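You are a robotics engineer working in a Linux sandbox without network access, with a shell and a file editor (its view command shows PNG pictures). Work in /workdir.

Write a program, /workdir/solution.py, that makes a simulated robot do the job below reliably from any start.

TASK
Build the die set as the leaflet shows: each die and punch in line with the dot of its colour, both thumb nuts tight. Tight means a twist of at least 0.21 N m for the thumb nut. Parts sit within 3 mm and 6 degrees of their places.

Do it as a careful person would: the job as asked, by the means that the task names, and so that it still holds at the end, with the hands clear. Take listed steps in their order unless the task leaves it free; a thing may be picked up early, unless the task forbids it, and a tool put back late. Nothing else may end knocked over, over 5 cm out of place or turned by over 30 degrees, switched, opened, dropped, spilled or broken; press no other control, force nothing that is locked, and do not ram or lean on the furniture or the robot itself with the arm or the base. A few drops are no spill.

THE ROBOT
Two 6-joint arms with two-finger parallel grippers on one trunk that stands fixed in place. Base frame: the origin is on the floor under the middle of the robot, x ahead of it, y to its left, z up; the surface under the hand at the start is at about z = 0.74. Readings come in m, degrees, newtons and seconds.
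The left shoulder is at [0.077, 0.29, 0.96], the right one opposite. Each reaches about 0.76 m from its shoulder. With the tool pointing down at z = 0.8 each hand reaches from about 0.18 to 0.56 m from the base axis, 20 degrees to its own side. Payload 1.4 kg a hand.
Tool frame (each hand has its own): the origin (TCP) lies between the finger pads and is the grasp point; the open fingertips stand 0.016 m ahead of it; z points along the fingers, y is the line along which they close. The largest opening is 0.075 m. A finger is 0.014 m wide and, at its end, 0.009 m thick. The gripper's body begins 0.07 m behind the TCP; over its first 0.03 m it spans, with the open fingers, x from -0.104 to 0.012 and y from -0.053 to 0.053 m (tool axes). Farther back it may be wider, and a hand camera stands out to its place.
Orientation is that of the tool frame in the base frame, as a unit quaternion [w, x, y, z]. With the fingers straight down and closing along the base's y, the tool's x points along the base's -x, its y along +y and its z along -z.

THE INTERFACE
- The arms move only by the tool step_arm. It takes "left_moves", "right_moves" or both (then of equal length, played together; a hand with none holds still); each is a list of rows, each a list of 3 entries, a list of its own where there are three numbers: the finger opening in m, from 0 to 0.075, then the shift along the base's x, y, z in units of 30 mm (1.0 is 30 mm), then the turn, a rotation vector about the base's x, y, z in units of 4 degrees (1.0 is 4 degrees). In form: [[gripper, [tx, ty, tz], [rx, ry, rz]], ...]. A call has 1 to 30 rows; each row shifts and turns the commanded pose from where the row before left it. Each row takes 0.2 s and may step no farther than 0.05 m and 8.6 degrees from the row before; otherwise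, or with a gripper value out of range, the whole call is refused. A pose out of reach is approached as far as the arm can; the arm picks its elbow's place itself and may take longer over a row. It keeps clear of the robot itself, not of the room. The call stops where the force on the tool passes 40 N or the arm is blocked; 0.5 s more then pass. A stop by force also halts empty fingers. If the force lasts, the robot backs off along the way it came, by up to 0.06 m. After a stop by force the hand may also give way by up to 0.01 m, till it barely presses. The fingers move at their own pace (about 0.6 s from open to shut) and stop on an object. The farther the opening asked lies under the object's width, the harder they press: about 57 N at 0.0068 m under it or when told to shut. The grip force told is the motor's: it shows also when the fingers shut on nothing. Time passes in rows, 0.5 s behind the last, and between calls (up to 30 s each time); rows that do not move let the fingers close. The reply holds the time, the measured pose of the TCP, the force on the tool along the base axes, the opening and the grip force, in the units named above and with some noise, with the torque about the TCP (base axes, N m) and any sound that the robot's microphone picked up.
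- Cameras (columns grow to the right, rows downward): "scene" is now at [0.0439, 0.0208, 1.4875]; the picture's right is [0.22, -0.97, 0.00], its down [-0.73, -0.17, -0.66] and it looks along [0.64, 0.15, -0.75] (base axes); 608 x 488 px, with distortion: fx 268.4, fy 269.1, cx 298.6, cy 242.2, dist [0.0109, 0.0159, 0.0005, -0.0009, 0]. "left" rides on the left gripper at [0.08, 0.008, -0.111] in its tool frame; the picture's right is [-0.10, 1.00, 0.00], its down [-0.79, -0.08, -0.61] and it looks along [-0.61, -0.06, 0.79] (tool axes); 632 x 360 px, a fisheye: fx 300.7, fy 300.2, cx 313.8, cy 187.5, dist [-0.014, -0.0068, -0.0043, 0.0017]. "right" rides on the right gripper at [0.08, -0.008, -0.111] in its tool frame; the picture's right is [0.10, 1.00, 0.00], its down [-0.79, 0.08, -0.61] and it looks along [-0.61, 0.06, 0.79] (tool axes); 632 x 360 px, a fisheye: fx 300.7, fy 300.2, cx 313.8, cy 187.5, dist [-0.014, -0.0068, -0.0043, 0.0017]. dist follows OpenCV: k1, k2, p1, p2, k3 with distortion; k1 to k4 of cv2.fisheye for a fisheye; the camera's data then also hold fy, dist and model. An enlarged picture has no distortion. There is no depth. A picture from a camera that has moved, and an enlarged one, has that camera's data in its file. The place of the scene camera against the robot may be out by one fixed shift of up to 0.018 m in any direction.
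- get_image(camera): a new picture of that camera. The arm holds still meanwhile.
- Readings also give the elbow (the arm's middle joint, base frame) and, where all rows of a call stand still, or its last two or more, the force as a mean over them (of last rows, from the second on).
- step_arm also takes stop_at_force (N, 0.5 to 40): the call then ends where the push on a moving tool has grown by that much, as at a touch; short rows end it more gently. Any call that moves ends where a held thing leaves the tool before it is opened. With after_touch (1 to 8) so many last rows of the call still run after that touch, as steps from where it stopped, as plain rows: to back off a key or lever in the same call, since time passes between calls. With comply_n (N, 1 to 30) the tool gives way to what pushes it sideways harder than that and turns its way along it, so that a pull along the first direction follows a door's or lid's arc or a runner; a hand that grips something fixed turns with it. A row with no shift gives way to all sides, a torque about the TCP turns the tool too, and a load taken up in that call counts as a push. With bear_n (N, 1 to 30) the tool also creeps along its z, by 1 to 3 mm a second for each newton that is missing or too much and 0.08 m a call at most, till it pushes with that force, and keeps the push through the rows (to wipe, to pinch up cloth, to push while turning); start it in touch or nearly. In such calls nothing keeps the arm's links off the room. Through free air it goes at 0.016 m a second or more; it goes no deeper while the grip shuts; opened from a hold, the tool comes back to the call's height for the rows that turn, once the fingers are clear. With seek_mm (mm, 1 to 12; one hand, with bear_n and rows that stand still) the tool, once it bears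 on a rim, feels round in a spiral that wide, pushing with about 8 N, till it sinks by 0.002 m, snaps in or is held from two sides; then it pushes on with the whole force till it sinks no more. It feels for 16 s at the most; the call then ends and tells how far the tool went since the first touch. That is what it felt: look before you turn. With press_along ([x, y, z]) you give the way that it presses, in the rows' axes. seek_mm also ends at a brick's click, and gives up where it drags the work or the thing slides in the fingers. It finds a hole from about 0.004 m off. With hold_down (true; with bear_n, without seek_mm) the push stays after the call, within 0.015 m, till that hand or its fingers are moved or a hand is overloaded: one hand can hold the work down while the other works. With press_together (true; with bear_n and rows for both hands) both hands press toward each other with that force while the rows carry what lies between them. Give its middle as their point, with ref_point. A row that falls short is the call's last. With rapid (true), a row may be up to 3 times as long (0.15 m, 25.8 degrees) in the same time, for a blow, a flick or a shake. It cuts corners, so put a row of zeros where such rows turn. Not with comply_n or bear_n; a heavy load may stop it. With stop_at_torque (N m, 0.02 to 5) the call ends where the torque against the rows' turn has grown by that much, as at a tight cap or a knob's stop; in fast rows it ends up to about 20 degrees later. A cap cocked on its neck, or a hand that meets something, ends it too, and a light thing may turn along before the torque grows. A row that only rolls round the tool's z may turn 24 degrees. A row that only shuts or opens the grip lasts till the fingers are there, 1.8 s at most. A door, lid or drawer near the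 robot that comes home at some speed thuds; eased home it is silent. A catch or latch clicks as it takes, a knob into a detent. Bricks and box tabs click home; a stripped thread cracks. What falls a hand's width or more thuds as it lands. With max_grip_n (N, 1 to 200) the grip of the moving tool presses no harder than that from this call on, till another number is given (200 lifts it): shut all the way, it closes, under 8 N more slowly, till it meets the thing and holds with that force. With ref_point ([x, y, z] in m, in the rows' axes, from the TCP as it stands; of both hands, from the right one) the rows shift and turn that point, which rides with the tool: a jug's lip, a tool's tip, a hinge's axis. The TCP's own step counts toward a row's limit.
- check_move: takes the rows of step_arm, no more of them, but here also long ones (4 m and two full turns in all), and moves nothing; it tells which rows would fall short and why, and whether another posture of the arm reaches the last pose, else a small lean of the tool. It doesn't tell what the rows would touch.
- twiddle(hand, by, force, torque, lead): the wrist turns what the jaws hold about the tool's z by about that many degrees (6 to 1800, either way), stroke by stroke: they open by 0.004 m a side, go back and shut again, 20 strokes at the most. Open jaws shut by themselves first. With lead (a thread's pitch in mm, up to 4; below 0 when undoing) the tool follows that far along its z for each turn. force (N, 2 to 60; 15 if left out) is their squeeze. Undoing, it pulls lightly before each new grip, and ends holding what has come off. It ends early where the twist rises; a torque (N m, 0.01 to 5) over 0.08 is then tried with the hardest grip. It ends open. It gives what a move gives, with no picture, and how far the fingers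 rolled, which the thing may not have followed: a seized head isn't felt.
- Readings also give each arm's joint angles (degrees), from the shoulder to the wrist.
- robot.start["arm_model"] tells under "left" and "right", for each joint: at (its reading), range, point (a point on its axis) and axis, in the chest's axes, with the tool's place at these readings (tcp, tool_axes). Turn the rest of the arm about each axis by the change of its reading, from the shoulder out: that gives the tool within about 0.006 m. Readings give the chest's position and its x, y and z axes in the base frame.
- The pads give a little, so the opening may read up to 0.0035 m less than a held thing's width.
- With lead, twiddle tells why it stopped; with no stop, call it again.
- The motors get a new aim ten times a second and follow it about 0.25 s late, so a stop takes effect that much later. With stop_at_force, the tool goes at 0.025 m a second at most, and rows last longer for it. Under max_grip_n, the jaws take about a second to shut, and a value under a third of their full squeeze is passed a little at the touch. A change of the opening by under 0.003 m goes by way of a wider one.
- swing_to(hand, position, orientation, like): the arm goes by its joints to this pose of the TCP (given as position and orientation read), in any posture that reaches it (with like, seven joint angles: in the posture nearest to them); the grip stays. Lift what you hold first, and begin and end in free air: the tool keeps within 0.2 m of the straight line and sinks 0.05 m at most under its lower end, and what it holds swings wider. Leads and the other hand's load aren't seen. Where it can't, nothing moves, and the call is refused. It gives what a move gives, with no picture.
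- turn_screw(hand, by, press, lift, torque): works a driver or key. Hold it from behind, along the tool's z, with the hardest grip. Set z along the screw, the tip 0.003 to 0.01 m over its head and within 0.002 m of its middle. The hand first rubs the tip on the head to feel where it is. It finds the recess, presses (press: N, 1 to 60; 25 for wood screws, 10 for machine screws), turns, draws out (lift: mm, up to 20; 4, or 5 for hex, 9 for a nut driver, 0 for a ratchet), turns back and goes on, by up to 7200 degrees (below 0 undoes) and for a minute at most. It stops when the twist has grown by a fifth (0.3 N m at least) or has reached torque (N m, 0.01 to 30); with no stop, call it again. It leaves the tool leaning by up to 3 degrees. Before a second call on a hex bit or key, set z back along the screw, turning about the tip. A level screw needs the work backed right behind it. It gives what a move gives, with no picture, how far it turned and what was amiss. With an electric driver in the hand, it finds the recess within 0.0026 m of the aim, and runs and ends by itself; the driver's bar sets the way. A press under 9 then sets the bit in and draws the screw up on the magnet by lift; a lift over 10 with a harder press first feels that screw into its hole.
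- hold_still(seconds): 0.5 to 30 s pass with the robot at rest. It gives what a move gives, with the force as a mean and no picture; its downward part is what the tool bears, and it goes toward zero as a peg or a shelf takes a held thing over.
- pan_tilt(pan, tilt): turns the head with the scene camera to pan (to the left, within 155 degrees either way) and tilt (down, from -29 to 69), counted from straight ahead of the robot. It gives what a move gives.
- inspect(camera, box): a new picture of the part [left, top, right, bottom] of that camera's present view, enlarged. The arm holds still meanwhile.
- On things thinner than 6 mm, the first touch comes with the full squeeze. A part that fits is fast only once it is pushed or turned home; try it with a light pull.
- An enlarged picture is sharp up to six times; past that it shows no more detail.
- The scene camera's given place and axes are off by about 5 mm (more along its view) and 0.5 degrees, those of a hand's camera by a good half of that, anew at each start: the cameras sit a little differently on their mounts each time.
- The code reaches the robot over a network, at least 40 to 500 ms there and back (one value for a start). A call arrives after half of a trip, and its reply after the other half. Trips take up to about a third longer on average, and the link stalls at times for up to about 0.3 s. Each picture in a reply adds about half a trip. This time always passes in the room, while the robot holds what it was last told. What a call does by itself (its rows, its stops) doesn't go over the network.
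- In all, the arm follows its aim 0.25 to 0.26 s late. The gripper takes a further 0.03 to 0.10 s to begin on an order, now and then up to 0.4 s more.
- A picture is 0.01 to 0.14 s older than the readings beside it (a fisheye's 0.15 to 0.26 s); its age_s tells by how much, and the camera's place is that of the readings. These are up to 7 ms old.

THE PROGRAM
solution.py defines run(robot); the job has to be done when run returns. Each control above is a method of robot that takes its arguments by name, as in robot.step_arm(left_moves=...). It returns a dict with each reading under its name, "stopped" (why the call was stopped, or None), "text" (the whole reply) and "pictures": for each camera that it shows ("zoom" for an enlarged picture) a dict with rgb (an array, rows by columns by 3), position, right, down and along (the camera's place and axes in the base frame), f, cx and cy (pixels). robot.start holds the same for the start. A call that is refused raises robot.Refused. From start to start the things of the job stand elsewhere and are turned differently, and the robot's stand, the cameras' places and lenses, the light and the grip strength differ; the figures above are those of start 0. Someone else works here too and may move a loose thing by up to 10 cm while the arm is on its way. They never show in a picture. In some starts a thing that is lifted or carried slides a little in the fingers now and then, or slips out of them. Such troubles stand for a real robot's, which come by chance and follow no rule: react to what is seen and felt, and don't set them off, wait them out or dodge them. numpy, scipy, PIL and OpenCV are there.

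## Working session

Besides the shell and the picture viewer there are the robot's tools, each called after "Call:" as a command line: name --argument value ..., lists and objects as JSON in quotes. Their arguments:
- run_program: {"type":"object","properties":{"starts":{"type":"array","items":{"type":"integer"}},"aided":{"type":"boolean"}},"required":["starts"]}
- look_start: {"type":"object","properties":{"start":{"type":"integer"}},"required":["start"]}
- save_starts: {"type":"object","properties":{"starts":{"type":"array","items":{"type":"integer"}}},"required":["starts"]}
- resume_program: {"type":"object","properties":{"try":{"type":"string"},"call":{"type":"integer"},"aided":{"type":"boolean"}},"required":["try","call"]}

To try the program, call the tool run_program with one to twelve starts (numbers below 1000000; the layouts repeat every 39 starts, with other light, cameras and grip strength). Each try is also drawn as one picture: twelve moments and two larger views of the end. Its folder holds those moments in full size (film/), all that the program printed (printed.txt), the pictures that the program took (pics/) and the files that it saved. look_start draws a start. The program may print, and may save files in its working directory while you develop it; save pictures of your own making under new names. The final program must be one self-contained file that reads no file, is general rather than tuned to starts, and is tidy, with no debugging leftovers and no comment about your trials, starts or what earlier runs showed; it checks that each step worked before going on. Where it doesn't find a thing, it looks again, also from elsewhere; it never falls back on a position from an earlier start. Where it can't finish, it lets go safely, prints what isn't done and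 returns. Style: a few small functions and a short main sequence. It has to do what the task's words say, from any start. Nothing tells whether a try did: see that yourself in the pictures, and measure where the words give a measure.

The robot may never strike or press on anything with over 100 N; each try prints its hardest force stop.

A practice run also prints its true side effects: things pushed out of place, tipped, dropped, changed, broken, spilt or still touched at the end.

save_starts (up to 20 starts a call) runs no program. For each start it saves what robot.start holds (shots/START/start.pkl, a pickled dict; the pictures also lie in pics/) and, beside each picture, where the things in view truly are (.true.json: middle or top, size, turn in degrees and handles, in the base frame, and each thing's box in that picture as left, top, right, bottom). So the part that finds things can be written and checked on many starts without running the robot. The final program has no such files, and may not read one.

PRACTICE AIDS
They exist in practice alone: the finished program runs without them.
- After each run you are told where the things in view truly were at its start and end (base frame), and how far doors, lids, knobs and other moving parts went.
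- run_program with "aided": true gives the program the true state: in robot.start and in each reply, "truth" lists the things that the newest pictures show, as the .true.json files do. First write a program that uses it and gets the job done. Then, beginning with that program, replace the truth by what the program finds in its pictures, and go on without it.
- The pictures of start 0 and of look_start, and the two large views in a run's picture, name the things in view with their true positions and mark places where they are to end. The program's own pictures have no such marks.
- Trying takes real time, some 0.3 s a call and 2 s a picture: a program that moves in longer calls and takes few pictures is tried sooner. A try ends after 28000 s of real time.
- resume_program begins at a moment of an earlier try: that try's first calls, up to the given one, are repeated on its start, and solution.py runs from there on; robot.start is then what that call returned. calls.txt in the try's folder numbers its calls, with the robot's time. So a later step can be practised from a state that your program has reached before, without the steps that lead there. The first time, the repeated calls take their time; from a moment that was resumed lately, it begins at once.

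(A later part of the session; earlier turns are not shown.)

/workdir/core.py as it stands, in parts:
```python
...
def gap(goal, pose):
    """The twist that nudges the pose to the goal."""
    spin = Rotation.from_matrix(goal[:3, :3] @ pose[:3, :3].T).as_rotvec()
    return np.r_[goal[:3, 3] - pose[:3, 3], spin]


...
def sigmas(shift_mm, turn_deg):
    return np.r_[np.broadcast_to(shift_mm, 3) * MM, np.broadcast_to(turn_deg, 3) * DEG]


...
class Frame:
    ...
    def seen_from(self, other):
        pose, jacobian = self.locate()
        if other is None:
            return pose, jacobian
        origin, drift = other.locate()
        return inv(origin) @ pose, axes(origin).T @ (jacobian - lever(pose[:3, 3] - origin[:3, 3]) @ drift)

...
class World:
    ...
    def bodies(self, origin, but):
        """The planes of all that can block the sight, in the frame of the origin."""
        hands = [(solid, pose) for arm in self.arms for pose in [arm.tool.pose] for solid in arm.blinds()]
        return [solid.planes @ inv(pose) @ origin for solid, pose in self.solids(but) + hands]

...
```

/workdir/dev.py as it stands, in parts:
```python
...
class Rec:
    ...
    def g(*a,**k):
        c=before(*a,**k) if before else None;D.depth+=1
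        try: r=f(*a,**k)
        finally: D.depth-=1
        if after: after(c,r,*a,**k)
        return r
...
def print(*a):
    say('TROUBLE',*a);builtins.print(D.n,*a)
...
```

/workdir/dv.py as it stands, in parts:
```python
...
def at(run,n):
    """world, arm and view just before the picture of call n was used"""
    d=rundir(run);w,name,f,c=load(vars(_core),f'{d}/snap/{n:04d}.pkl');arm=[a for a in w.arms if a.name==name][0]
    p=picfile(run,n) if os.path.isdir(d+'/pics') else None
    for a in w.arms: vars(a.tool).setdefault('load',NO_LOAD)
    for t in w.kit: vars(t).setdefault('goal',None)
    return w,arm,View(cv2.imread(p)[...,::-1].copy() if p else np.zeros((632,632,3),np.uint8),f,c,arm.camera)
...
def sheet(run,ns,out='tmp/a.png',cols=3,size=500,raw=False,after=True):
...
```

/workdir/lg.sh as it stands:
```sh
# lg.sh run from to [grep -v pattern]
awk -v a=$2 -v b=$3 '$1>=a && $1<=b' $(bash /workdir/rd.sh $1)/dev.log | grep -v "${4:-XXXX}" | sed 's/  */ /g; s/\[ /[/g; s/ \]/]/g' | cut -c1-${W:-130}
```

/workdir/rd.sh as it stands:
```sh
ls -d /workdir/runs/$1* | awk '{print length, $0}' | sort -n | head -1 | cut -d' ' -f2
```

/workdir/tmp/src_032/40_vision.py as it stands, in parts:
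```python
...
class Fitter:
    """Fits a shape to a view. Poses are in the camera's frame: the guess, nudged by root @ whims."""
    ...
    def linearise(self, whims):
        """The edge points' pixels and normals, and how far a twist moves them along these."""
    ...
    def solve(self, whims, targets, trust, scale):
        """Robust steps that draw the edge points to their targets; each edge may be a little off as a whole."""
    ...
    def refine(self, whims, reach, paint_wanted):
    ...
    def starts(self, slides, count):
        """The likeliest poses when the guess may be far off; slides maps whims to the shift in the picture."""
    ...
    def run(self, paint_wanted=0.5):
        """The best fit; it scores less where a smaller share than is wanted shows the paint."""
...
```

Call:
run_program --starts '[1,2,6,14,15,16,17,19]' --aided true

```text
start 1: the program ran to its end; ended at 327 s after 139 calls; force stops 0; side effects: none; picture: runs/032_start1/film.png
truly, at the start (base frame, m): die set base middle [0.311, 0.404, 0.804], turned 89.0 degrees; green die middle [0.477, -0.002, 0.752], turned 93.0 degrees; green punch middle [0.395, -0.048, 0.777], turned -81.0 degrees; red die middle [0.345, -0.016, 0.798], turned -81.0 degrees; red punch middle [0.408, -0.127, 0.777], turned -81.0 degrees; yellow die middle [0.365, -0.134, 0.798], turned -81.0 degrees; yellow punch middle [0.389, -0.009, 0.777], turned -81.0 degrees; blue die middle [0.271, -0.063, 0.752], turned 88.0 degrees; blue punch middle [0.402, -0.087, 0.777], turned -81.0 degrees; black stripper plate middle [0.343, 0.644, 0.756], turned -90.0 degrees; silver punch plate middle [0.419, 0.644, 0.757], turned -90.0 degrees; orange top plate middle [0.267, 0.643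, 0.758], turned -90.0 degrees; bronze spacer middle [0.337, 0.242, 0.748], turned 49.0 degrees; purple spring middle [0.249, 0.02, 0.756], turned -134.0 degrees; bronze spacer middle [0.247, 0.084, 0.748], turned -90.0 degrees; purple spring middle [0.286, 0.211, 0.756], turned 178.0 degrees
truly, at the end (base frame, m): die set base middle [0.311, 0.404, 0.804], turned 89.0 degrees; green die middle [0.477, -0.002, 0.752], turned 93.0 degrees; green punch middle [0.395, -0.048, 0.777], turned -81.0 degrees; red die middle [0.345, -0.016, 0.798], turned -81.0 degrees; red punch middle [0.408, -0.127, 0.777], turned -81.0 degrees; yellow die middle [0.365, -0.134, 0.798], turned -81.0 degrees; yellow punch middle [0.389, -0.009, 0.777], turned -81.0 degrees; blue die middle [0.271, -0.063, 0.752], turned 88.0 degrees; blue punch middle [0.402, -0.087, 0.777], turned -81.0 degrees; black stripper plate middle [0.343, 0.644, 0.756], turned -90.0 degrees; silver punch plate middle [0.419, 0.644, 0.757], turned -90.0 degrees; orange top plate middle [0.267, 0.643, 0.758], turned -90.0 degrees; bronze spacer middle [0.337, 0.242, 0.748], turned 49.0 degrees; purple spring middle [0.249, 0.02, 0.756], turned -134.0 degrees; bronze spacer middle [0.247, 0.084, 0.748], turned -90.0 degrees; purple spring middle [0.286, 0.211, 0.756], turned 178.0 degrees
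29 the red die is not where it was
40 the red die is not where it was
57 the red die is not where it was
68 the red die is not where it was
79 the red die is not where it was
96 the red die is not where it was
107 the red die is not where it was
118 the red die is not where it was
135 the red die is not where it was
135 STOP the red die is not in its place
undone ['silver punch plate', 'black stripper plate', 'orange top plate', 'green die', 'red die', 'yellow die', 'blue die', 'green punch', 'red punch', 'yellow punch', 'blue punch', 'bronze spacer', 'purple spring', 'black nut', 'bronze spacer', 'purple spring', 'black nut'] [False, False]
cpu 78

start 2: the program ran to its end; ended at 1525 s after 838 calls; force stops 0; side effects: none; picture: runs/032_start2/film.png
truly, at the start (base frame, m): die set base middle [0.396, 0.217, 0.804], turned 40.0 degrees; green die middle [0.616, -0.209, 0.752], turned 59.0 degrees; green punch middle [0.482, -0.239, 0.777], turned -70.0 degrees; red die middle [0.427, -0.216, 0.798], turned -70.0 degrees; red punch middle [0.509, -0.314, 0.777], turned -70.0 degrees; yellow die middle [0.468, -0.329, 0.798], turned -70.0 degrees; yellow punch middle [0.468, -0.201, 0.777], turned -70.0 degrees; blue die middle [0.346, -0.264, 0.752], turned 94.0 degrees; blue punch middle [0.495, -0.276, 0.777], turned -70.0 degrees; black stripper plate middle [0.443, 0.458, 0.756], turned -96.0 degrees; silver punch plate middle [0.518, 0.45, 0.757], turned -96.0 degrees; orange top plate middle [0.367, 0.466, 0.758], turned -96.0 degrees; bronze spacer middle [0.413, 0.031, 0.748], turned 6.0 degrees; purple spring middle [0.348, -0.208, 0.756], turned -141.0 degrees; bronze spacer middle [0.362, 0.032, 0.748], turned 32.0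 degrees; purple spring middle [0.407, -0.125, 0.756], turned 123.0 degrees
truly, at the end (base frame, m): die set base middle [0.396, 0.217, 0.804], turned 40.0 degrees; green die middle [0.367, 0.193, 0.764], turned -61.0 degrees; green punch middle [0.367, 0.194, 0.809], turned 51.0 degrees; red die middle [0.387, 0.209, 0.764], turned 32.0 degrees; red punch middle [0.386, 0.21, 0.809], turned 48.0 degrees; yellow die middle [0.405, 0.225, 0.764], turned -84.0 degrees; yellow punch middle [0.405, 0.225, 0.809], turned 40.0 degrees; blue die middle [0.424, 0.241, 0.764], turned -6.0 degrees; blue punch middle [0.424, 0.241, 0.809], turned 28.0 degrees; black stripper plate middle [0.396, 0.218, 0.784], turned -140.0 degrees; silver punch plate middle [0.396, 0.217, 0.825], turned -140.0 degrees; orange top plate middle [0.396, 0.218, 0.846], turned -140.0 degrees; bronze spacer middle [0.444, 0.258, 0.772], turned -167.0 degrees; purple spring middle [0.445, 0.257, 0.804], turned -89.0 degrees; bronze spacer middle [0.348, 0.176, 0.772], turned 161.0 degrees; purple spring middle [0.347, 0.177, 0.804], turned -59.0 degrees
211 the blue die is not where it was
undone [] [True, True]
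cpu 304

start 6: the program ran to its end; ended at 1365 s after 828 calls; force stops 0; side effects: none; picture: runs/032_start6/film.png
truly, at the start (base frame, m): die set base middle [0.294, 0.325, 0.804], turned 69.0 degrees; green die middle [0.573, -0.208, 0.752], turned 95.0 degrees; green punch middle [0.414, -0.085, 0.777], turned -97.0 degrees; red die middle [0.375, -0.039, 0.798], turned -97.0 degrees; red punch middle [0.404, -0.164, 0.777], turned -97.0 degrees; yellow die middle [0.361, -0.159, 0.798], turned -97.0 degrees; yellow punch middle [0.419, -0.045, 0.777], turned -97.0 degrees; blue die middle [0.23, 0.198, 0.752], turned 106.0 degrees; blue punch middle [0.409, -0.124, 0.777], turned -97.0 degrees; black stripper plate middle [0.349, 0.55, 0.756], turned -79.0 degrees; silver punch plate middle [0.423, 0.565, 0.757], turned -79.0 degrees; orange top plate middle [0.274, 0.535, 0.758], turned -79.0 degrees; bronze spacer middle [0.268, -0.141, 0.748], turned 108.0 degrees; purple spring middle [0.217, -0.198, 0.756], turned 124.0 degrees; bronze spacer middle [0.278, -0.078, 0.748], turned 26.0 degrees; purple spring middle [0.494, -0.058, 0.756], turned 26.0 degrees
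truly, at the end (base frame, m): die set base middle [0.294, 0.325, 0.804], turned 69.0 degrees; green die middle [0.281, 0.29, 0.764], turned -79.0 degrees; green punch middle [0.281, 0.29, 0.809], turned 146.0 degrees; red die middle [0.29, 0.313, 0.764], turned 64.0 degrees; red punch middle [0.289, 0.313, 0.809], turned -100.0 degrees; yellow die middle [0.299, 0.336, 0.764], turned 26.0 degrees; yellow punch middle [0.298, 0.337, 0.809], turned -48.0 degrees; blue die middle [0.308, 0.36, 0.764], turned 113.0 degrees; blue punch middle [0.307, 0.36, 0.809], turned 13.0 degrees; black stripper plate middle [0.294, 0.325, 0.784], turned -111.0 degrees; silver punch plate middle [0.294, 0.325, 0.825], turned -111.0 degrees; orange top plate middle [0.294, 0.325, 0.846], turned -111.0 degrees; bronze spacer middle [0.317, 0.384, 0.772], turned -94.0 degrees; purple spring middle [0.272, 0.266, 0.804], turned 5.0 degrees; bronze spacer middle [0.272, 0.266, 0.772], turned 128.0 degrees; purple spring middle [0.317, 0.384, 0.804], turned 18.0 degrees
235 the silver base is not where it was
undone [] [True, True]
cpu 234

start 14: the program ran to its end; ended at 1434 s after 975 calls; force stops 0; side effects: none; picture: runs/032_start14/film.png
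truly, at the start (base frame, m): die set base middle [0.372, 0.227, 0.804], turned -87.0 degrees; green die middle [0.443, -0.231, 0.752], turned 141.0 degrees; green punch middle [0.475, -0.096, 0.777], turned -91.0 degrees; red die middle [0.432, -0.054, 0.798], turned -91.0 degrees; red punch middle [0.473, -0.176, 0.777], turned -91.0 degrees; yellow die middle [0.429, -0.174, 0.798], turned -91.0 degrees; yellow punch middle [0.476, -0.056, 0.777], turned -91.0 degrees; blue die middle [0.308, -0.057, 0.752], turned -167.0 degrees; blue punch middle [0.474, -0.136, 0.777], turned -91.0 degrees; black stripper plate middle [0.454, 0.527, 0.756], turned -76.0 degrees; silver punch plate middle [0.528, 0.544, 0.757], turned -76.0 degrees; orange top plate middle [0.333, 0.425, 0.749], turned -95.0 degrees; bronze spacer middle [0.442, -0.296, 0.748], turned -14.0 degrees; purple spring middle [0.328, -0.014, 0.756], turned 142.0 degrees; bronze spacer middle [0.301, -0.214, 0.748], turned 148.0 degrees; purple spring middle [0.343, 0.032, 0.756], turned -86.0 degrees
truly, at the end (base frame, m): die set base middle [0.372, 0.227, 0.804], turned -87.0 degrees; green die middle [0.394, -0.245, 0.752], turned 172.0 degrees; green punch middle [0.475, -0.096, 0.777], turned -91.0 degrees; red die middle [0.371, 0.239, 0.764], turned 46.0 degrees; red punch middle [0.473, -0.176, 0.777], turned -91.0 degrees; yellow die middle [0.373, 0.215, 0.764], turned -89.0 degrees; yellow punch middle [0.476, -0.056, 0.777], turned -91.0 degrees; blue die middle [0.308, -0.057, 0.752], turned -167.0 degrees; blue punch middle [0.474, -0.136, 0.777], turned -91.0 degrees; black stripper plate middle [0.454, 0.527, 0.756], turned -76.0 degrees; silver punch plate middle [0.528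, 0.544, 0.757], turned -76.0 degrees; orange top plate middle [0.333, 0.425, 0.749], turned -95.0 degrees; bronze spacer middle [0.442, -0.296, 0.748], turned -14.0 degrees; purple spring middle [0.328, -0.014, 0.756], turned 142.0 degrees; bronze spacer middle [0.301, -0.214, 0.748], turned 148.0 degrees; purple spring middle [0.343, 0.032, 0.756], turned -86.0 degrees
205 the green die does not go in
293 the green die does not go in
380 the green die does not go in
467 the green die does not go in
550 the green die does not go in
629 the green die does not go in
714 the green die does not go in
804 the green die does not go in
890 the green die does not go in
890 STOP the green die is not in its place
973 the green die does not go in
undone ['silver punch plate', 'black stripper plate', 'orange top plate', 'green die', 'blue die', 'green punch', 'red punch', 'yellow punch', 'blue punch', 'bronze spacer', 'purple spring', 'black nut', 'bronze spacer', 'purple spring', 'black nut'] [False, False]
cpu 286

start 15: the program ran to its end; ended at 1523 s after 789 calls; force stops 0; side effects: none; picture: runs/032_start15/film.png
truly, at the start (base frame, m): die set base middle [0.343, 0.152, 0.804], turned -92.0 degrees; green die middle [0.499, -0.306, 0.752], turned -73.0 degrees; green punch middle [0.426, -0.165, 0.777], turned -87.0 degrees; red die middle [0.38, -0.128, 0.798], turned -87.0 degrees; red punch middle [0.431, -0.245, 0.777], turned -87.0 degrees; yellow die middle [0.387, -0.248, 0.798], turned -87.0 degrees; yellow punch middle [0.424, -0.126, 0.777], turned -87.0 degrees; blue die middle [0.263, 0.104, 0.752], turned 131.0 degrees; blue punch middle [0.428, -0.205, 0.777], turned -87.0 degrees; black stripper plate middle [0.353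, 0.461, 0.756], turned -83.0 degrees; silver punch plate middle [0.429, 0.471, 0.757], turned -83.0 degrees; orange top plate middle [0.278, 0.452, 0.758], turned -83.0 degrees; bronze spacer middle [0.252, 0.187, 0.748], turned 78.0 degrees; purple spring middle [0.24, 0.021, 0.756], turned -73.0 degrees; bronze spacer middle [0.311, -0.15, 0.748], turned 38.0 degrees; purple spring middle [0.499, -0.113, 0.756], turned -14.0 degrees
truly, at the end (base frame, m): die set base middle [0.343, 0.152, 0.804], turned -92.0 degrees; green die middle [0.344, 0.189, 0.764], turned -66.0 degrees; green punch middle [0.345, 0.19, 0.809], turned -104.0 degrees; red die middle [0.344, 0.164, 0.764], turned -54.0 degrees; red punch middle [0.344, 0.165, 0.809], turned -126.0 degrees; yellow die middle [0.343, 0.139, 0.764], turned -175.0 degrees; yellow punch middle [0.343, 0.14, 0.809], turned -44.0 degrees; blue die middle [0.342, 0.114, 0.764], turned -71.0 degrees; blue punch middle [0.342, 0.114, 0.809], turned -87.0 degrees; black stripper plate middle [0.343, 0.152, 0.784], turned -92.0 degrees; silver punch plate middle [0.344, 0.152, 0.825], turned 88.0 degrees; orange top plate middle [0.344, 0.151, 0.846], turned 88.0 degrees; bronze spacer middle [0.341, 0.089, 0.772], turned -82.0 degrees; purple spring middle [0.341, 0.089, 0.804], turned 35.0 degrees; bronze spacer middle [0.346, 0.215, 0.772], turned 167.0 degrees; thumb nut middle [0.346, 0.214, 0.86], turned -82.0 degrees
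200 the bronze spacer is not where it was
undone [] [True, True]
cpu 262

start 16: the program ran to its end; ended at 1912 s after 1061 calls; force stops 0; side effects: none; picture: runs/032_start16/film.png
truly, at the start (base frame, m): die set base middle [0.461, 0.288, 0.804], turned -91.0 degrees; green die middle [0.383, -0.051, 0.752], turned -70.0 degrees; green punch middle [0.499, 0.023, 0.777], turned -82.0 degrees; red die middle [0.449, 0.056, 0.798], turned -82.0 degrees; red punch middle [0.51, -0.056, 0.777], turned -82.0 degrees; yellow die middle [0.466, -0.062, 0.798], turned -82.0 degrees; yellow punch middle [0.493, 0.063, 0.777], turned -82.0 degrees; blue die middle [0.521, -0.191, 0.752], turned -62.0 degrees; blue punch middle [0.504, -0.016, 0.777], turned -82.0 degrees; black stripper plate middle [0.562, 0.575, 0.756], turned -89.0 degrees; silver punch plate middle [0.638, 0.576, 0.757], turned -89.0 degrees; orange top plate middle [0.481, 0.619, 0.758], turned -99.0 degrees; bronze spacer middle [0.374, 0.16, 0.748], turned -46.0 degrees; purple spring middle [0.504, -0.147, 0.756], turned -109.0 degrees; bronze spacer middle [0.465, -0.221, 0.748], turned 65.0 degrees; purple spring middle [0.627, -0.16, 0.756], turned -44.0 degrees
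truly, at the end (base frame, m): die set base middle [0.461, 0.288, 0.804], turned -91.0 degrees; green die middle [0.462, 0.326, 0.764], turned 18.0 degrees; green punch middle [0.462, 0.325, 0.809], turned 57.0 degrees; red die middle [0.462, 0.301, 0.764], turned 19.0 degrees; red punch middle [0.461, 0.3, 0.809], turned 47.0 degrees; yellow die middle [0.461, 0.275, 0.764], turned -135.0 degrees; yellow punch middle [0.461, 0.275, 0.809], turned -45.0 degrees; blue die middle [0.46, 0.25, 0.764], turned 7.0 degrees; blue punch middle [0.46, 0.25, 0.809], turned -124.0 degrees; black stripper plate middle [0.461, 0.288, 0.784], turned -91.0 degrees; silver punch plate middle [0.461, 0.288, 0.825], turned -91.0 degrees; orange top plate middle [0.462, 0.288, 0.846], turned -91.0 degrees; bronze spacer middle [0.46, 0.225, 0.772], turned 152.0 degrees; purple spring middle [0.463, 0.35, 0.804], turned -111.0 degrees; bronze spacer middle [0.462, 0.351, 0.772], turned 144.0 degrees; purple spring middle [0.46, 0.225, 0.804], turned 34.0 degrees
282 the silver base is not where it was
391 the right arm is held up
459 the silver punch plate is not seen in the hand
562 the silver punch plate does not go in
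581 the silver punch plate is not where it was put
745 the left arm is held up
undone [] [True, True]
cpu 302

start 17: the program ran to its end; ended at 1726 s after 852 calls; force stops 0; side effects: none; picture: runs/032_start17/film.png
truly, at the start (base frame, m): die set base middle [0.413, 0.101, 0.804], turned -91.0 degrees; green die middle [0.468, -0.343, 0.752], turned 37.0 degrees; red die middle [0.511, -0.138, 0.798], turned -110.0 degrees; red punch middle [0.51, -0.266, 0.777], turned -110.0 degrees; yellow die middle [0.469, -0.251, 0.798], turned -110.0 degrees; blue die middle [0.341, 0.095, 0.752], turned 167.0 degrees; blue punch middle [0.524, -0.228, 0.777], turned -110.0 degrees; black stripper plate middle [0.444, 0.504, 0.756], turned -105.0 degrees; silver punch plate middle [0.518, 0.484, 0.757], turned -105.0 degrees; orange top plate middle [0.371, 0.524, 0.758], turned -105.0 degrees; bronze spacer middle [0.413, 0.283, 0.748], turned 39.0 degrees; purple spring middle [0.351, -0.272, 0.756], turned -93.0 degrees; bronze spacer middle [0.394, -0.031, 0.748], turned 157.0 degrees; purple spring middle [0.318, -0.018, 0.756], turned -125.0 degrees; thumb nut middle [0.366, -0.213, 0.748], turned 138.0 degrees; thumb nut middle [0.662, -0.199, 0.748], turned -105.0 degrees
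truly, at the end (base frame, m): die set base middle [0.413, 0.101, 0.804], turned -91.0 degrees; green die middle [0.414, 0.139, 0.764], turned 53.0 degrees; red punch middle [0.413, 0.113, 0.809], turned -118.0 degrees; yellow die middle [0.413, 0.088, 0.764], turned 178.0 degrees; blue die middle [0.412, 0.064, 0.764], turned -34.0 degrees; blue punch middle [0.413, 0.063, 0.809], turned -11.0 degrees; black stripper plate middle [0.413, 0.101, 0.784], turned 89.0 degrees; silver punch plate middle [0.413, 0.1, 0.825], turned 89.0 degrees; orange top plate middle [0.414, 0.101, 0.846], turned 89.0 degrees; bronze spacer middle [0.414, 0.164, 0.772], turned 100.0 degrees; purple spring middle [0.414, 0.164, 0.804], turned -109.0 degrees; bronze spacer middle [0.412, 0.038, 0.772], turned -168.0 degrees; purple spring middle [0.412, 0.038, 0.804], turned 40.0 degrees; thumb nut middle [0.412, 0.038, 0.86], turned -16.0 degrees; thumb nut middle [0.414, 0.164, 0.86], turned -174.0 degrees; yellow cloth middle [0.193, -0.655, 0.755]
564 the black nut cannot be reached
572 the black nut cannot be reached
undone [] [True, True]
cpu 257

start 19: the program ran to its end; ended at 626 s after 313 calls; force stops 0; side effects: none; picture: runs/032_start19/film.png
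truly, at the start (base frame, m): die set base middle [0.386, 0.076, 0.804], turned -86.0 degrees; green die middle [0.321, -0.311, 0.752], turned -151.0 degrees; green punch middle [0.442, -0.212, 0.777], turned -91.0 degrees; red die middle [0.399, -0.171, 0.798], turned -91.0 degrees; red punch middle [0.44, -0.292, 0.777], turned -91.0 degrees; yellow die middle [0.396, -0.291, 0.798], turned -91.0 degrees; yellow punch middle [0.443, -0.172, 0.777], turned -91.0 degrees; blue die middle [0.585, -0.295, 0.752], turned -152.0 degrees; blue punch middle [0.441, -0.252, 0.777], turned -91.0 degrees; black stripper plate middle [0.483, 0.447, 0.756], turned -106.0 degrees; silver punch plate middle [0.556, 0.426, 0.757], turned -106.0 degrees; orange top plate middle [0.41, 0.468, 0.758], turned -106.0 degrees; bronze spacer middle [0.514, -0.137, 0.748], turned 65.0 degrees; purple spring middle [0.314, -0.104, 0.756], turned 19.0 degrees; bronze spacer middle [0.342, 0.215, 0.748], turned 155.0 degrees; purple spring middle [0.386, -0.376, 0.756], turned 1.0 degrees
truly, at the end (base frame, m): die set base middle [0.383, 0.077, 0.804], turned -84.0 degrees; green die middle [0.378, 0.114, 0.764], turned -114.0 degrees; green punch middle [0.442, -0.212, 0.777], turned -91.0 degrees; red die middle [0.381, 0.09, 0.764], turned 157.0 degrees; red punch middle [0.44, -0.292, 0.777], turned -91.0 degrees; yellow die middle [0.384, 0.065, 0.764], turned 61.0 degrees; yellow punch middle [0.443, -0.172, 0.777], turned -91.0 degrees; blue die middle [0.387, 0.04, 0.764], turned 20.0 degrees; blue punch middle [0.441, -0.252, 0.777], turned -91.0 degrees; black stripper plate middle [0.483, 0.447, 0.756], turned -106.0 degrees; silver punch plate middle [0.556, 0.426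, 0.757], turned -106.0 degrees; orange top plate middle [0.41, 0.468, 0.758], turned -106.0 degrees; bronze spacer middle [0.514, -0.137, 0.748], turned 65.0 degrees; purple spring middle [0.314, -0.104, 0.756], turned 19.0 degrees; bronze spacer middle [0.351, 0.531, 0.748], turned 177.0 degrees; purple spring middle [0.386, -0.376, 0.756], turned 1.0 degrees
282 the left arm is held up
285 the left arm is held up
288 the left arm is held up
291 the left arm is held up
294 the left arm is held up
297 the left arm is held up
300 the left arm is held up
303 the left arm is held up
306 the left arm is held up
306 STOP the bronze spacer is not in its place
309 the left arm is held up
312 the left arm is held up
undone ['silver punch plate', 'black stripper plate', 'orange top plate', 'green punch', 'red punch', 'yellow punch', 'blue punch', 'bronze spacer', 'purple spring', 'black nut', 'bronze spacer', 'purple spring', 'black nut'] [False, False]
cpu 174
```

```bash
cd /workdir; W=150 bash lg.sh 032_start1 0 41 search | head -70
```

```text
 1 0.0 fingers True [2.5 -1.2 0.8 -0.4 -0.2 -0.1]
 2 4.0 travel left [-85. -10. 110. 80. 90. 0.] miss [0. 0. -0.1 0.1 0.3 -0.1]
 3 4.0 fingers True [-3.2 -0.6 5.7 0.4 -0.3 0.]
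 4 7.8 travel right [-85. -10. 110. 80. 90. 0.] miss [0.1 0.1 -0.1 -0.1 0.2 -0.]
 10 9.1 see bench leaflet 0.98 d [-13.2 6.5 0. 0. 0. 0.5] f1000
 10 9.1 see None rack 0.75 d [0.1 -1.4 0. 0. 0. -0.] f1000
 10 9.1 {'green': -37.5, 'red': -12.5, 'yellow': 12.5, 'blue': 37.5}
 11 30.4 travel right [71. 38.6 54.4 76.8 89.8 0.2] miss [0. 0.2 -0.7 0.7 0.3 -0.1]
 12 30.4 see silver base 0.74 d [-0.8 0.8 -15.6 -3.4 -2.1 3.9] sd[1.2 1.7 1.3] f879
 12 30.4 see silver punch plate 0.59 d [1.5 0.9 0.2 0.1 0.3 -0.] sd[1.5 2.7 2.5] f879
 12 30.4 see black stripper plate 0.81 d [1.3 0.3 -1.8 0.3 0.1 -0.1] sd[1.4 2.6 2.2] f879
 12 30.4 see orange top plate 0.73 d [-0.5 -0.1 0.5 -0.1 0.1 -0.1] sd[1.3 2.5 2.1] f879
 13 34.4 travel right [34.3 18. 91.8 58.5 86.2 2.2] miss [-0.1 0. -0.1 -0.1 0.1 -0.1]
 14 34.4 see silver holder 0.91 d [-2.3 0.6 0.5 0.2 -0.3 -0.2] sd[0.8 0.6 0.5] f656
 15 37.5 travel right [69.7 49.5 44.3 84.1 86.3 2.3] miss [-0.1 0.6 -1.4 0.3 0.2 -0.3]
 16 37.5 see silver base 0.76 d [-0.2 1.3 -0.8 -0.2 -0.1 -0.] sd[1. 1.6 1.2] f834
 17 39.9 travel right [69.5 24.8 80.1 52.5 86. 2.2] miss [0. -0.2 0.3 -0.2 -0. 0.4]
 18 39.9 see silver base 0.84 d [0. -1.7 0.5 -0. 0.1 0.4] sd[1.1 1.5 0.9] f910
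 18 39.9 see silver punch plate 0.87 d [0.5 0.2 2.3 -0.2 0.2 0.] sd[1.3 2.6 1.7] f910
 18 39.9 see black stripper plate 0.86 d [-0. 0.2 -0.1 -0.1 0. -0.] sd[1.3 2.4 1.6] f910
 18 39.9 see orange top plate 0.77 d [0.1 0.5 0.5 -0.1 0.1 -0.1] sd[1.4 2.3 1.5] f910
 19 46.4 travel right [-85. -10. 110. 80. 90. 0.] miss [0.2 0.1 0.2 -0.2 -0.1 0.4]
 20 49.4 travel left [-23.2 -8.7 114.4 64.5 89.9 0.2] miss [0.2 -0.4 -0. -0.2 0.3 0.6]
 21 49.4 see silver base 0.91 d [-6.8 -4.3 2.6 -0.4 1.3 0.2] sd[1. 0.7 0.5] f771
 21 49.4 see silver punch plate 0.63 d [-0.3 -0.2 -0.3 0. -0. 0.] sd[1.3 1.3 1.2] f771
 21 49.4 see black stripper plate 0.79 d [-0.1 0.2 -0.2 0. -0.1 -0.] sd[1.4 1. 1.1] f771
 22 55.3 travel left [51.1 42.1 59.6 70.3 89.6 0.8] miss [0.1 0.3 -0.9 0.7 0.3 -0.2]
 23 55.3 see silver holder 0.51 d [-11.2 13.3 -3.4 -0.5 -0.7 -0.1] sd[0.8 0.7 0.6] f744
 24 60.5 travel left [-29.5 2.1 114.6 64.3 90.5 43.1] miss [-0.6 -0. 0.1 -0.2 -0.4 -0.3]
 25 60.5 see silver base 0.79 d [5.3 -3.3 -0.8 0.2 1.1 0.7] sd[0.7 0.4 0.4] f601
 25 60.5 see silver punch plate 0.77 d [-0.1 -0.1 -0.2 0.2 -0.1 0.] sd[0.7 1.3 1.] f601
 25 60.5 see black stripper plate 0.74 d [0.2 0.2 -0.1 0. 0. -0.] sd[0.7 1.2 0.9] f601
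 25 60.5 see orange top plate 0.77 d [0. 0. -0. -0. 0. 0.] sd[0.8 1.1 0.8] f601
 26 65.0 travel left [-24.8 -9.9 124. 54.7 73.8 -51.7] miss [0.1 0.2 0.1 -0.2 0.1 0.1]
 27 65.0 see silver base 0.91 d [1.8 -3. 2.4 0.5 0.3 0.1] sd[0.5 0.3 0.4] f617
 27 65.0 CHECKPOINT 27
 27 65.0 plan cost 5.2 2.5s
 27 65.0 PICK red die left tilt 0 roll 0 [0.3 -0.4 31.]
 28 72.7 travel left [54.1 44.3 77.7 59.9 89.4 -87.1] miss [0.1 0.1 -0.4 -0.2 -0.1 -0.2]
 29 72.7 MISS red die 0.04 d [0. 0. 0. 0. 0. 0.] sd[1.8 1.9 1.7] f880
 29 72.7 MISS silver holder 0.25 d [0. 0. 0. 0. 0. 0.] sd[2. 2.1 2.] f880
 29 72.7 TROUBLE the red die is not where it was
 30 74.6 grip 38.2 -> 38.2 0.1
 31 75.5 grip 75.0 -> 74.6 0.0
 33 83.7 travel left [-85. -10. 110. 80. 90. 0.] miss [-0.2 0.1 0.1 -0.2 -0.1 0.2]
 37 83.7 see silver base 0.82 d [0.1 -0. 0. 0. 0. -0.] f1000
 37 83.7 see silver holder 0.97 d [0.1 -0. 0. 0. 0. 0.] f1000
 37 83.7 see silver punch plate 0.81 d [-0. -0. 0. 0. 0. 0.] f1000
 37 83.7 see black stripper plate 0.75 d [-0.3 0.1 0. 0. 0. 0.] f1000
 37 83.7 see orange top plate 0.69 d [-0.1 0. 0. 0. 0. -0.] f1000
 37 83.7 see green die 0.83 d [-0. 0. 0. 0. 0. 0.] f1000
 37 83.7 see red die 0.95 d [0. -0. 0. -0.1 -0.1 -0.] f1000
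 37 83.7 see yellow die 0.92 d [0. -0.1 -0. -0. -0.1 -0.] f1000
 37 83.7 see blue die 0.79 d [0. -0. 0. 0. 0. 0.] f1000
 37 83.7 see green punch 0.76 d [-0. 0. 0. -0. -0. -0.] f1000
 37 83.7 see red punch 0.76 d [0. 0. 0. 0. -0. -0.] f1000
 37 83.7 see yellow punch 0.75 d [0.1 -0. -0. -0. -0.1 -0.] f1000
 37 83.7 see blue punch 0.78 d [0. -0.1 0. -0. 0. -0.] f1000
 37 83.7 see bronze spacer 0.93 d [0. 0. 0. 0. 0. -0.] f1000
 37 83.7 see purple spring 0.96 d [-0. 0. 0. 0. 0. 0.] f1000
 37 83.7 see black nut 0.77 d [-0. 0. 0. 0. 0. 0.] f1000
 37 83.7 see bronze spacer 0.93 d [-0. 0. 0. 0. 0. 0.] f1000
 37 83.7 see purple spring 0.92 d [-0. 0. 0. 0. 0. -0.] f1000
 37 83.7 see black nut 0.71 d [0. 0. 0. 0. 0. 0.] f1000
 37 83.7 plan cost 6.7 2.4s
 37 83.7 PICK red die left tilt -10 roll 0 [-0.3 0.9 32.]
 39 96.9 travel left [58. 42.6 82.4 56.1 99.5 -93.1] miss [0.1 0.2 -0.3 0. 0.2 0.]
 40 96.9 MISS red die 0.12 d [0. 0. 0. 0. 0. 0.] sd[1.7 2.6 2.] f888
 40 96.9 MISS silver holder 0.23 d [0. 0. 0. 0. 0. 0.] sd[2. 2.9 2.3] f888
 40 96.9 TROUBLE the red die is not where it was
```

```bash
cd /workdir && python -c "
from dv import *
sheet('032_start1',[12,21,23,25,27,29],cols=3,size=480)"; cat src/40_vision.py | sed -n 95,244p
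```

```text
    def ridges(self):
        """At half size and for eight directions, how near each pixel is to an edge across it."""
        small = cv2.resize(self.image, None, fx=0.5, fy=0.5, interpolation=cv2.INTER_AREA)
        dx, dy = (cv2.Sobel(small, cv2.CV_32F, *order) / 8 for order in ((1, 0), (0, 1)))
        across = [norm(dx * float(np.cos(a)) + dy * float(np.sin(a)), axis=2) for a in np.arange(8) * np.pi / 8]
        maps = []
        for k in range(8):
            strength = np.maximum(across[k] - across[k - 4], 0)
            near = cv2.GaussianBlur(cv2.dilate(strength / (strength + 6), np.ones((3, 3))), (0, 0), 1)
            maps.append(near - 0.7 * cv2.blur(near, (21, 21)))
        return maps

    def edges_near(self, pixels, normals, reach):
        """For each pixel, the place and strength of the likeliest edge along its normal."""
        steps = np.arange(-reach - 1, reach + 1.1, 0.5)
        probes = pixels[:, None] + steps[:, None] * normals[:, None]
        tangents = normals[:, None, ::-1] * [1, -1]
        profile = sum(cv2.remap(self.image, (probes + aside * tangents).astype(np.float32), None, cv2.INTER_LINEAR,
                                borderMode=cv2.BORDER_REPLICATE) for aside in (-1, 0, 1)) / 3
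        slope, steps = norm(profile[:, 2:] - profile[:, :-2], axis=2), steps[2:-2]
        before, here, after = slope[:, :-2], slope[:, 1:-1], slope[:, 2:]
        worth = np.sqrt(here) * (here >= before) * (here >= after) * np.exp(-0.7 * (steps / reach) ** 2)
        best = np.arange(len(pixels)), worth.argmax(1)
        bend = np.minimum(before[best] - 2 * here[best] + after[best], -1e-6)
        offsets = steps[best[1]] + np.clip(0.25 * (before[best] - after[best]) / bend, -0.5, 0.5)
        return pixels + offsets[:, None] * normals, here[best] * (worth[best] > 0)


def as_view(picture, camera):
    return View(picture["rgb"], picture["f"], (picture["cx"], picture["cy"]), camera)


class Fitter:
    """Fits a shape to a view. Poses are in the camera's frame: the guess, nudged by root @ whims."""
    EDGE_SLACK, SHARP = 0.15 * MM, 3.0

    def __init__(self, view, shape, paint, guess, doubt, bodies):
        self.view, self.shape, self.paint, self.guess, self.bodies = view, shape, paint, guess, bodies
        spreads, ways = np.linalg.eigh(doubt)
        self.root = ways * np.sqrt(np.maximum(spreads, 0))
        self.choose_edges(np.zeros(6))

    def pose(self, whims):
        return nudge(self.guess, self.root @ whims)

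    def visible(self, pose, points):
        bevels = np.array([0, 0, 0, 0.5 * MM * bool(self.shape.profiles)])
        own = [solid.planes @ inv(pose) + bevels for solid in self.shape.solids]
        return self.view.shows(carry(pose, points), self.bodies + own)

    def choose_edges(self, whims):
        pose = self.pose(whims)
        points, tangents, numbers = self.shape.outline(inv(pose)[:3, 3])
        shown = self.visible(pose, points)
        self.points, self.tangents = points[shown], tangents[shown]
        self.members = numbers[shown, None] == np.unique(numbers[shown])
        return len(self.points) >= 12

    def linearise(self, whims):
        """The edge points' pixels and normals, and how far a twist moves them along these."""
        pose = self.pose(whims)
        points = carry(pose, self.points)
        pixels = self.view.project(points)
        along = self.view.project(points + 0.1 * MM * self.tangents @ pose[:3, :3].T) - pixels
        normals = along[:, ::-1] * [1, -1] / (norm(along, axis=1, keepdims=True) + 1e-12)
        depth = points[:, 2:]
        push = self.view.focal / depth * np.c_[normals, -(normals * points[:, :2]).sum(1, keepdims=True) / depth]
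        return pixels, normals, np.c_[push, np.cross(points - pose[:3, 3], push)]

    def solve(self, whims, targets, trust, scale):
        """Robust steps that draw the edge points to their targets; each edge may be a little off as a whole."""
        slack = 0.15 + self.EDGE_SLACK * self.view.focal / self.guess[Z, 3]
        share = self.members @ np.minimum(1, 10 / self.members.sum(0))
        unknowns = np.r_[whims, np.zeros(self.members.shape[1])]
        for step in range(4):
            pixels, normals, jacobian = self.linearise(unknowns[:6])
            design = np.c_[jacobian @ self.root, slack * self.members]
            misses = ((targets - pixels) * normals).sum(1) - design[:, 6:] @ unknowns[6:]
            weights = trust * share / (1 + (misses / (scale * (2 if step == 0 else 1))) ** 2) / scale ** 2
            normal = design.T @ (design * weights[:, None]) + np.eye(len(unknowns))
            change = np.linalg.solve(normal, design.T @ (weights * misses) - unknowns)
            unknowns, misses = unknowns + change, misses - design @ change
        full = np.c_[jacobian, design[:, 6:]]
        inner = full.T @ (full * weights[:, None])
        information = inner[:6, :6] - inner[:6, 6:] @ np.linalg.solve(normal[6:, 6:], inner[6:, :6])
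        seen = np.c_[jacobian, design[:, 6:]].T @ (weights * (misses + design @ unknowns))
        pull = seen[:6] - inner[:6, 6:] @ np.linalg.solve(normal[6:, 6:], seen[6:])
        return unknowns, misses, information, pull

    def refine(self, whims, reach, paint_wanted):
        noise = 0.3 + 0.04 * MM * self.view.focal / self.guess[Z, 3]
        for step, span in enumerate(np.geomspace(reach, 2 + 2 * noise, 5)):
            if step in (0, 3) and not self.choose_edges(whims):
                return NO_FIT
            targets, strengths = self.view.edges_near(*self.linearise(whims)[:2], span)
            trust = strengths ** 2 / (strengths ** 2 + (1.5 * self.SHARP) ** 2)
            scale = noise if step == 4 else max(noise, span / 4)
            unknowns, misses, information, pull = self.solve(whims, targets, trust, scale)
            whims = unknowns[:6]
        held, pose = (strengths > self.SHARP) & (np.abs(misses) < 1.6 * noise), self.pose(whims)
        score = held.mean() - 0.004 * whims @ whims - 0.02 * np.mean(unknowns[6:] ** 2)
        return Fit(score * min(1.0, self.paint_share(pose) / paint_wanted), pose, information, pull)

    def painted(self, pose):
        return self.shape.painted[self.visible(pose, self.shape.painted) & bool(self.paint)]

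    def paint_share(self, pose):
        points = self.painted(pose)
        return self.view.share(self.paint, carry(pose, points)) if len(points) else 1.0

    def votes(self, whims, reach, painted):
        """How well the outline matches for each shift of it, in steps of two pixels."""
        pixels, normals, _ = self.linearise(whims)
        ways = np.round(np.arctan2(normals[:, 1], normals[:, 0]) * 8 / np.pi).astype(int) % 8
        votes = window_mean(self.view.ridges, ways, pixels, reach)
        if len(painted):
            spots = self.view.project(carry(self.pose(whims), painted))
            votes += 0.4 * window_mean([self.view.mask(self.paint)[::2, ::2]], [0] * len(spots), spots, reach)
        return pixels, votes

    def starts(self, slides, count):
        """The likeliest poses when the guess may be far off; slides maps whims to the shift in the picture."""
        reach = int(min(1.7 * norm(slides, 2), 90)) + 2
        steps = np.moveaxis(np.mgrid[-reach:reach + 1, -reach:reach + 1][::-1], 0, -1) * 2.0
        penalty = 0.006 * (steps @ inv(slides @ slides.T + 4 * np.eye(2)) * steps).sum(2)
        unslide = np.eye(6) - np.linalg.pinv(slides) @ slides
        found, painted = [], self.painted(self.guess)
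        for whims in np.r_[np.zeros((1, 6)), np.random.default_rng(0).normal(size=(count, 6)) * 1.2] @ unslide:
            pixels, votes = self.votes(whims, reach, painted)
            votes = votes - penalty - 0.003 * whims @ whims
            best = np.unravel_index(votes.argmax(), votes.shape)
            found.append((votes[best], whims + np.linalg.pinv(slides) @ steps[best], pixels + steps[best]))
        found.sort(key=lambda entry: -entry[0])
        return [self.solve(whims, targets, 1.0, 3.0)[0][:6] for _, whims, targets in found[:1 + min(count // 8, 2)]]

    def run(self, paint_wanted=0.5):
        """The best fit; it scores less where a smaller share than is wanted shows the paint."""
        if len(self.points) < 12:
            return NO_FIT
        _, normals, jacobian = self.linearise(np.zeros(6))
        moves = jacobian @ self.root
        spread = np.sqrt((moves ** 2).sum(1).mean())
        starts = [np.zeros(6)]
        if spread > 2:
            slides = np.linalg.solve(normals.T @ normals + 0.1 * np.eye(2), normals.T @ moves)
            warp = np.sqrt(((moves - normals @ slides) ** 2).sum(1).mean())
            starts = self.starts(slides, int(min(warp ** 2, 50)))
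        fits = [self.refine(whims, np.clip(3 + 2 * spread, 4, 7), paint_wanted) for whims in starts]
        return max(fits, key=lambda fit: fit.score)
```

View /workdir/tmp/a.png

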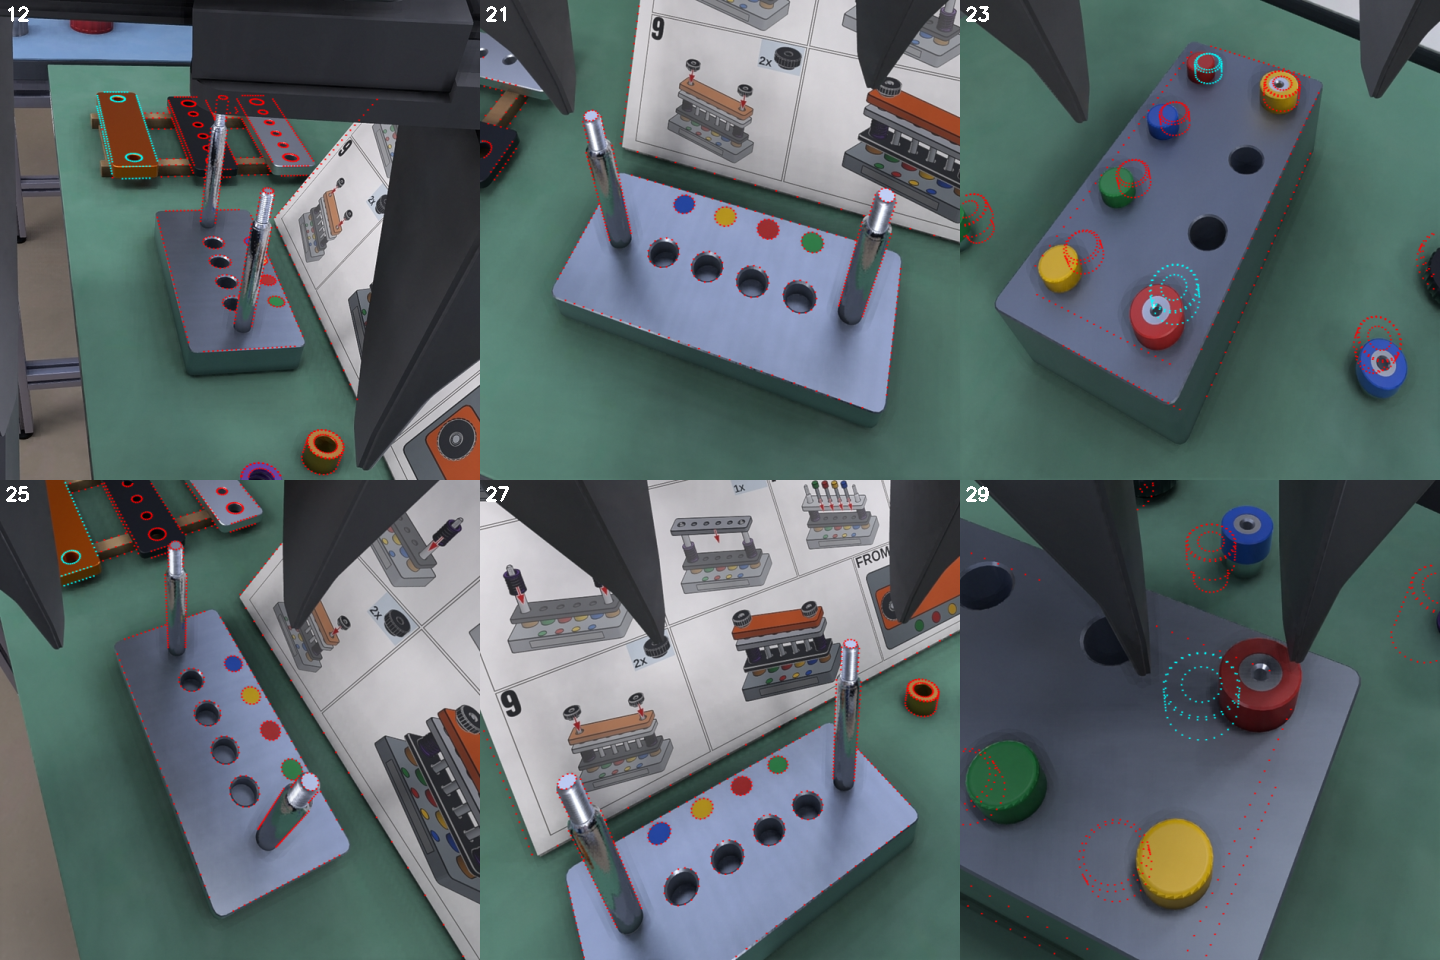

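```bash
cd /workdir && sed -n 1,94p src/40_vision.py | grep -v '^$' | sed -n 1,100p; cat > t_tmp.py <<'E'
from dv import *
w,arm,v=at('032_start1',23);t=w.holder
guess,J=t.seen_from(v.camera);doubt=J@w.belief.cov@J.T;print('sd',np.sqrt(np.diag(doubt))/sigmas(1,1))
F=Fitter(v,t.shape,t.paint,guess,doubt,w.bodies(v.camera.pose,t))
_,n,j=F.linearise(np.zeros(6));m=j@F.root;sl=np.linalg.solve(n.T@n+.1*np.eye(2),n.T@m);warp=np.sqrt(((m-n@sl)**2).sum(1).mean());print('spread',np.sqrt((m**2).sum(1).mean()),'warp',warp,'slides',norm(sl,2))
for count in (int(min(warp**2,50)),200):
  for wh in F.starts(sl,count):
    f=F.refine(wh,7,.3);print(count,round(f.score,2),round(norm(wh),1),gap(f.pose,guess)/sigmas(1,1))
F=Fitter(v,t.shape,t.paint,guess,doubt*4,w.bodies(v.camera.pose,t));f=F.run(.3);g=gap(f.pose,guess);print(f.score,g/sigmas(1,1),np.sqrt(g@inv(doubt)@g))
E
python t_tmp.py
```

```text
# ---------------------------------------------------------------- fitting shapes to pictures
BENCH_RGB, UNPAINTED = np.array([85, 125, 110]), (200, 0, 140)
PAINTS = {  # ranges of hue, saturation and brightness, with the bench balanced to BENCH_RGB
    "bench": ((140, 180), (0.2, 0.45), (0.15, 1)),
    "green": ((105, 148), (0.27, 1), (0.15, 1)),
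    "red": ((-25, 11), (0.28, 1), (0.15, 1)),
    "yellow": ((36, 65), (0.3, 1), (0.3, 1)),
    "blue": ((205, 238), (0.42, 1), (0.2, 1)),
    "purple": ((243, 300), (0.25, 1), (0.08, 1)),
    "orange": ((10, 33), (0.6, 1), (0.25, 1)),
    "bronze": ((12, 95), (0.25, 1), (0.05, 1)),
    "black": ((180, 300), (0, 0.6), (0, 0.45)),
    "silver": ((185, 300), (0, 0.45), (0.25, 1)),
}
Fit = namedtuple("Fit", "score pose information pull")
NO_FIT = Fit(0.0, None, None, None)
def camera_pose(picture):
    sides = np.array([picture["right"], picture["down"], picture["along"]]).T
    return make_pose(picture["position"], Rotation.from_matrix(sides))
def hidden(points, eye, bodies):
    """Which points cannot be seen from the eye; each body is given by its planes."""
    planes = np.array(bodies)
    at_eye = planes[..., :3] @ eye + planes[..., 3] + 0.3 * MM
    slope = np.tensordot(points - eye, planes[..., :3], (1, 2))
    crossing = -at_eye / np.where(slope == 0, 1e-12, slope)
    enters = np.where(slope < 0, crossing, 0).max(2)
    leaves = np.where(slope < 0, 1, crossing).min(2)
    return (enters < np.minimum(leaves, 1)).any(1)
def window_mean(images, numbers, pixels, reach):
    """The mean of the windows round these pixels, each cut from its own half-size image."""
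    total = np.zeros((2 * reach + 1, 2 * reach + 1), np.float32)
    for number, (u, v) in zip(numbers, (pixels / 2 - reach).round().astype(int).tolist()):
        top, left = max(-v, 0), max(-u, 0)
        window = images[number][v + top:max(v + len(total), 0), u + left:max(u + len(total), 0)]
        total[top:top + window.shape[0], left:left + window.shape[1]] += window
    return total / len(pixels)
class View:
    """A picture without distortion, and the frame of its camera."""
    def __init__(self, rgb, focal, centre, camera):
        self.rgb, self.focal, self.centre, self.camera = rgb, focal, np.array(centre), camera
        self.size, self.masks = np.array(rgb.shape[1::-1]), {}
        self.image = cv2.GaussianBlur(255 * (rgb.astype(np.float32) / 255) ** 0.75, (0, 0), 0.7)
    def project(self, points):
        return self.centre + self.focal * points[..., :2] / np.maximum(points[..., 2:], 0.01)
    def on_level(self, pixels, z):
        """Where the rays through these pixels meet the height z."""
        pose = self.camera.pose
        rays = np.c_[(pixels - self.centre) / self.focal, np.ones(len(pixels))] @ pose[:3, :3].T
        return pose[:3, 3] + rays * (z - pose[Z, 3]) / rays[:, 2:]
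    def shows(self, points, bodies):
        pixels = self.project(points)
        return ((pixels > 3) & (pixels < self.size - 4)).all(1) & ~hidden(points, np.zeros(3), bodies)
    @cached_property
    def hsv(self):
        smooth = cv2.GaussianBlur(self.rgb.astype(np.float32) / 255, (0, 0), 0.8)
        hue, saturation, value = cv2.split(cv2.cvtColor(smooth, cv2.COLOR_RGB2HSV))
        bench = (np.abs(hue - 160) < 22) & (np.abs(saturation - 0.32) < 0.12) & (value > 0.2)
        if bench.mean() > 0.03:
            gain = BENCH_RGB / 255 / np.median(smooth[bench][::7], axis=0)
            smooth *= gain / gain.mean() * np.clip(gain.mean(), 0.7, 1.3)
        return cv2.split(cv2.cvtColor(np.minimum(smooth, 1), cv2.COLOR_RGB2HSV))
    def mask(self, paint):
        if paint not in self.masks:
            ((low, high), saturations, values), (hue, saturation, value) = PAINTS[paint], self.hsv
            fits = ((hue >= low) & (hue <= high)) | (hue >= low + 360)
            if saturations[0] == 0:
                fits |= saturation < 0.14
            for channel, (least, most) in ((saturation, saturations), (value, values)):
                fits &= (channel >= least) & (channel <= most)
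            self.masks[paint] = fits.astype(np.uint8)
        return self.masks[paint]
    def share(self, paint, points):
        """The share of these points, or of each set of them, that is seen on that paint."""
        pixels = np.clip(self.project(points).round().astype(int), 0, self.size - 1)
        return self.mask(paint)[pixels[..., 1], pixels[..., 0]].mean(-1)
    @cached_property
sd [7.157 9.73  4.85  1.081 0.504 0.561]
spread 22.030647583714718 warp 3.676664499884613 slides 24.557623557125577
13 0.5 3.2 [14.245  9.531  3.541 -0.623  0.399  0.313]
13 0.51 3.2 [14.294  9.547  3.546 -0.639  0.446  0.317]
200 0.5 2.8 [14.289  9.55   3.564 -0.62   0.442  0.326]
200 0.51 2.9 [14.285  9.541  3.545 -0.645  0.435  0.307]
200 0.52 2.9 [14.235  9.519  3.527 -0.639  0.344  0.289]
0.8593614231941676 [ 17.74   10.882 -16.036  -0.934  -0.11    0.29 ] 4.582339586768917
```

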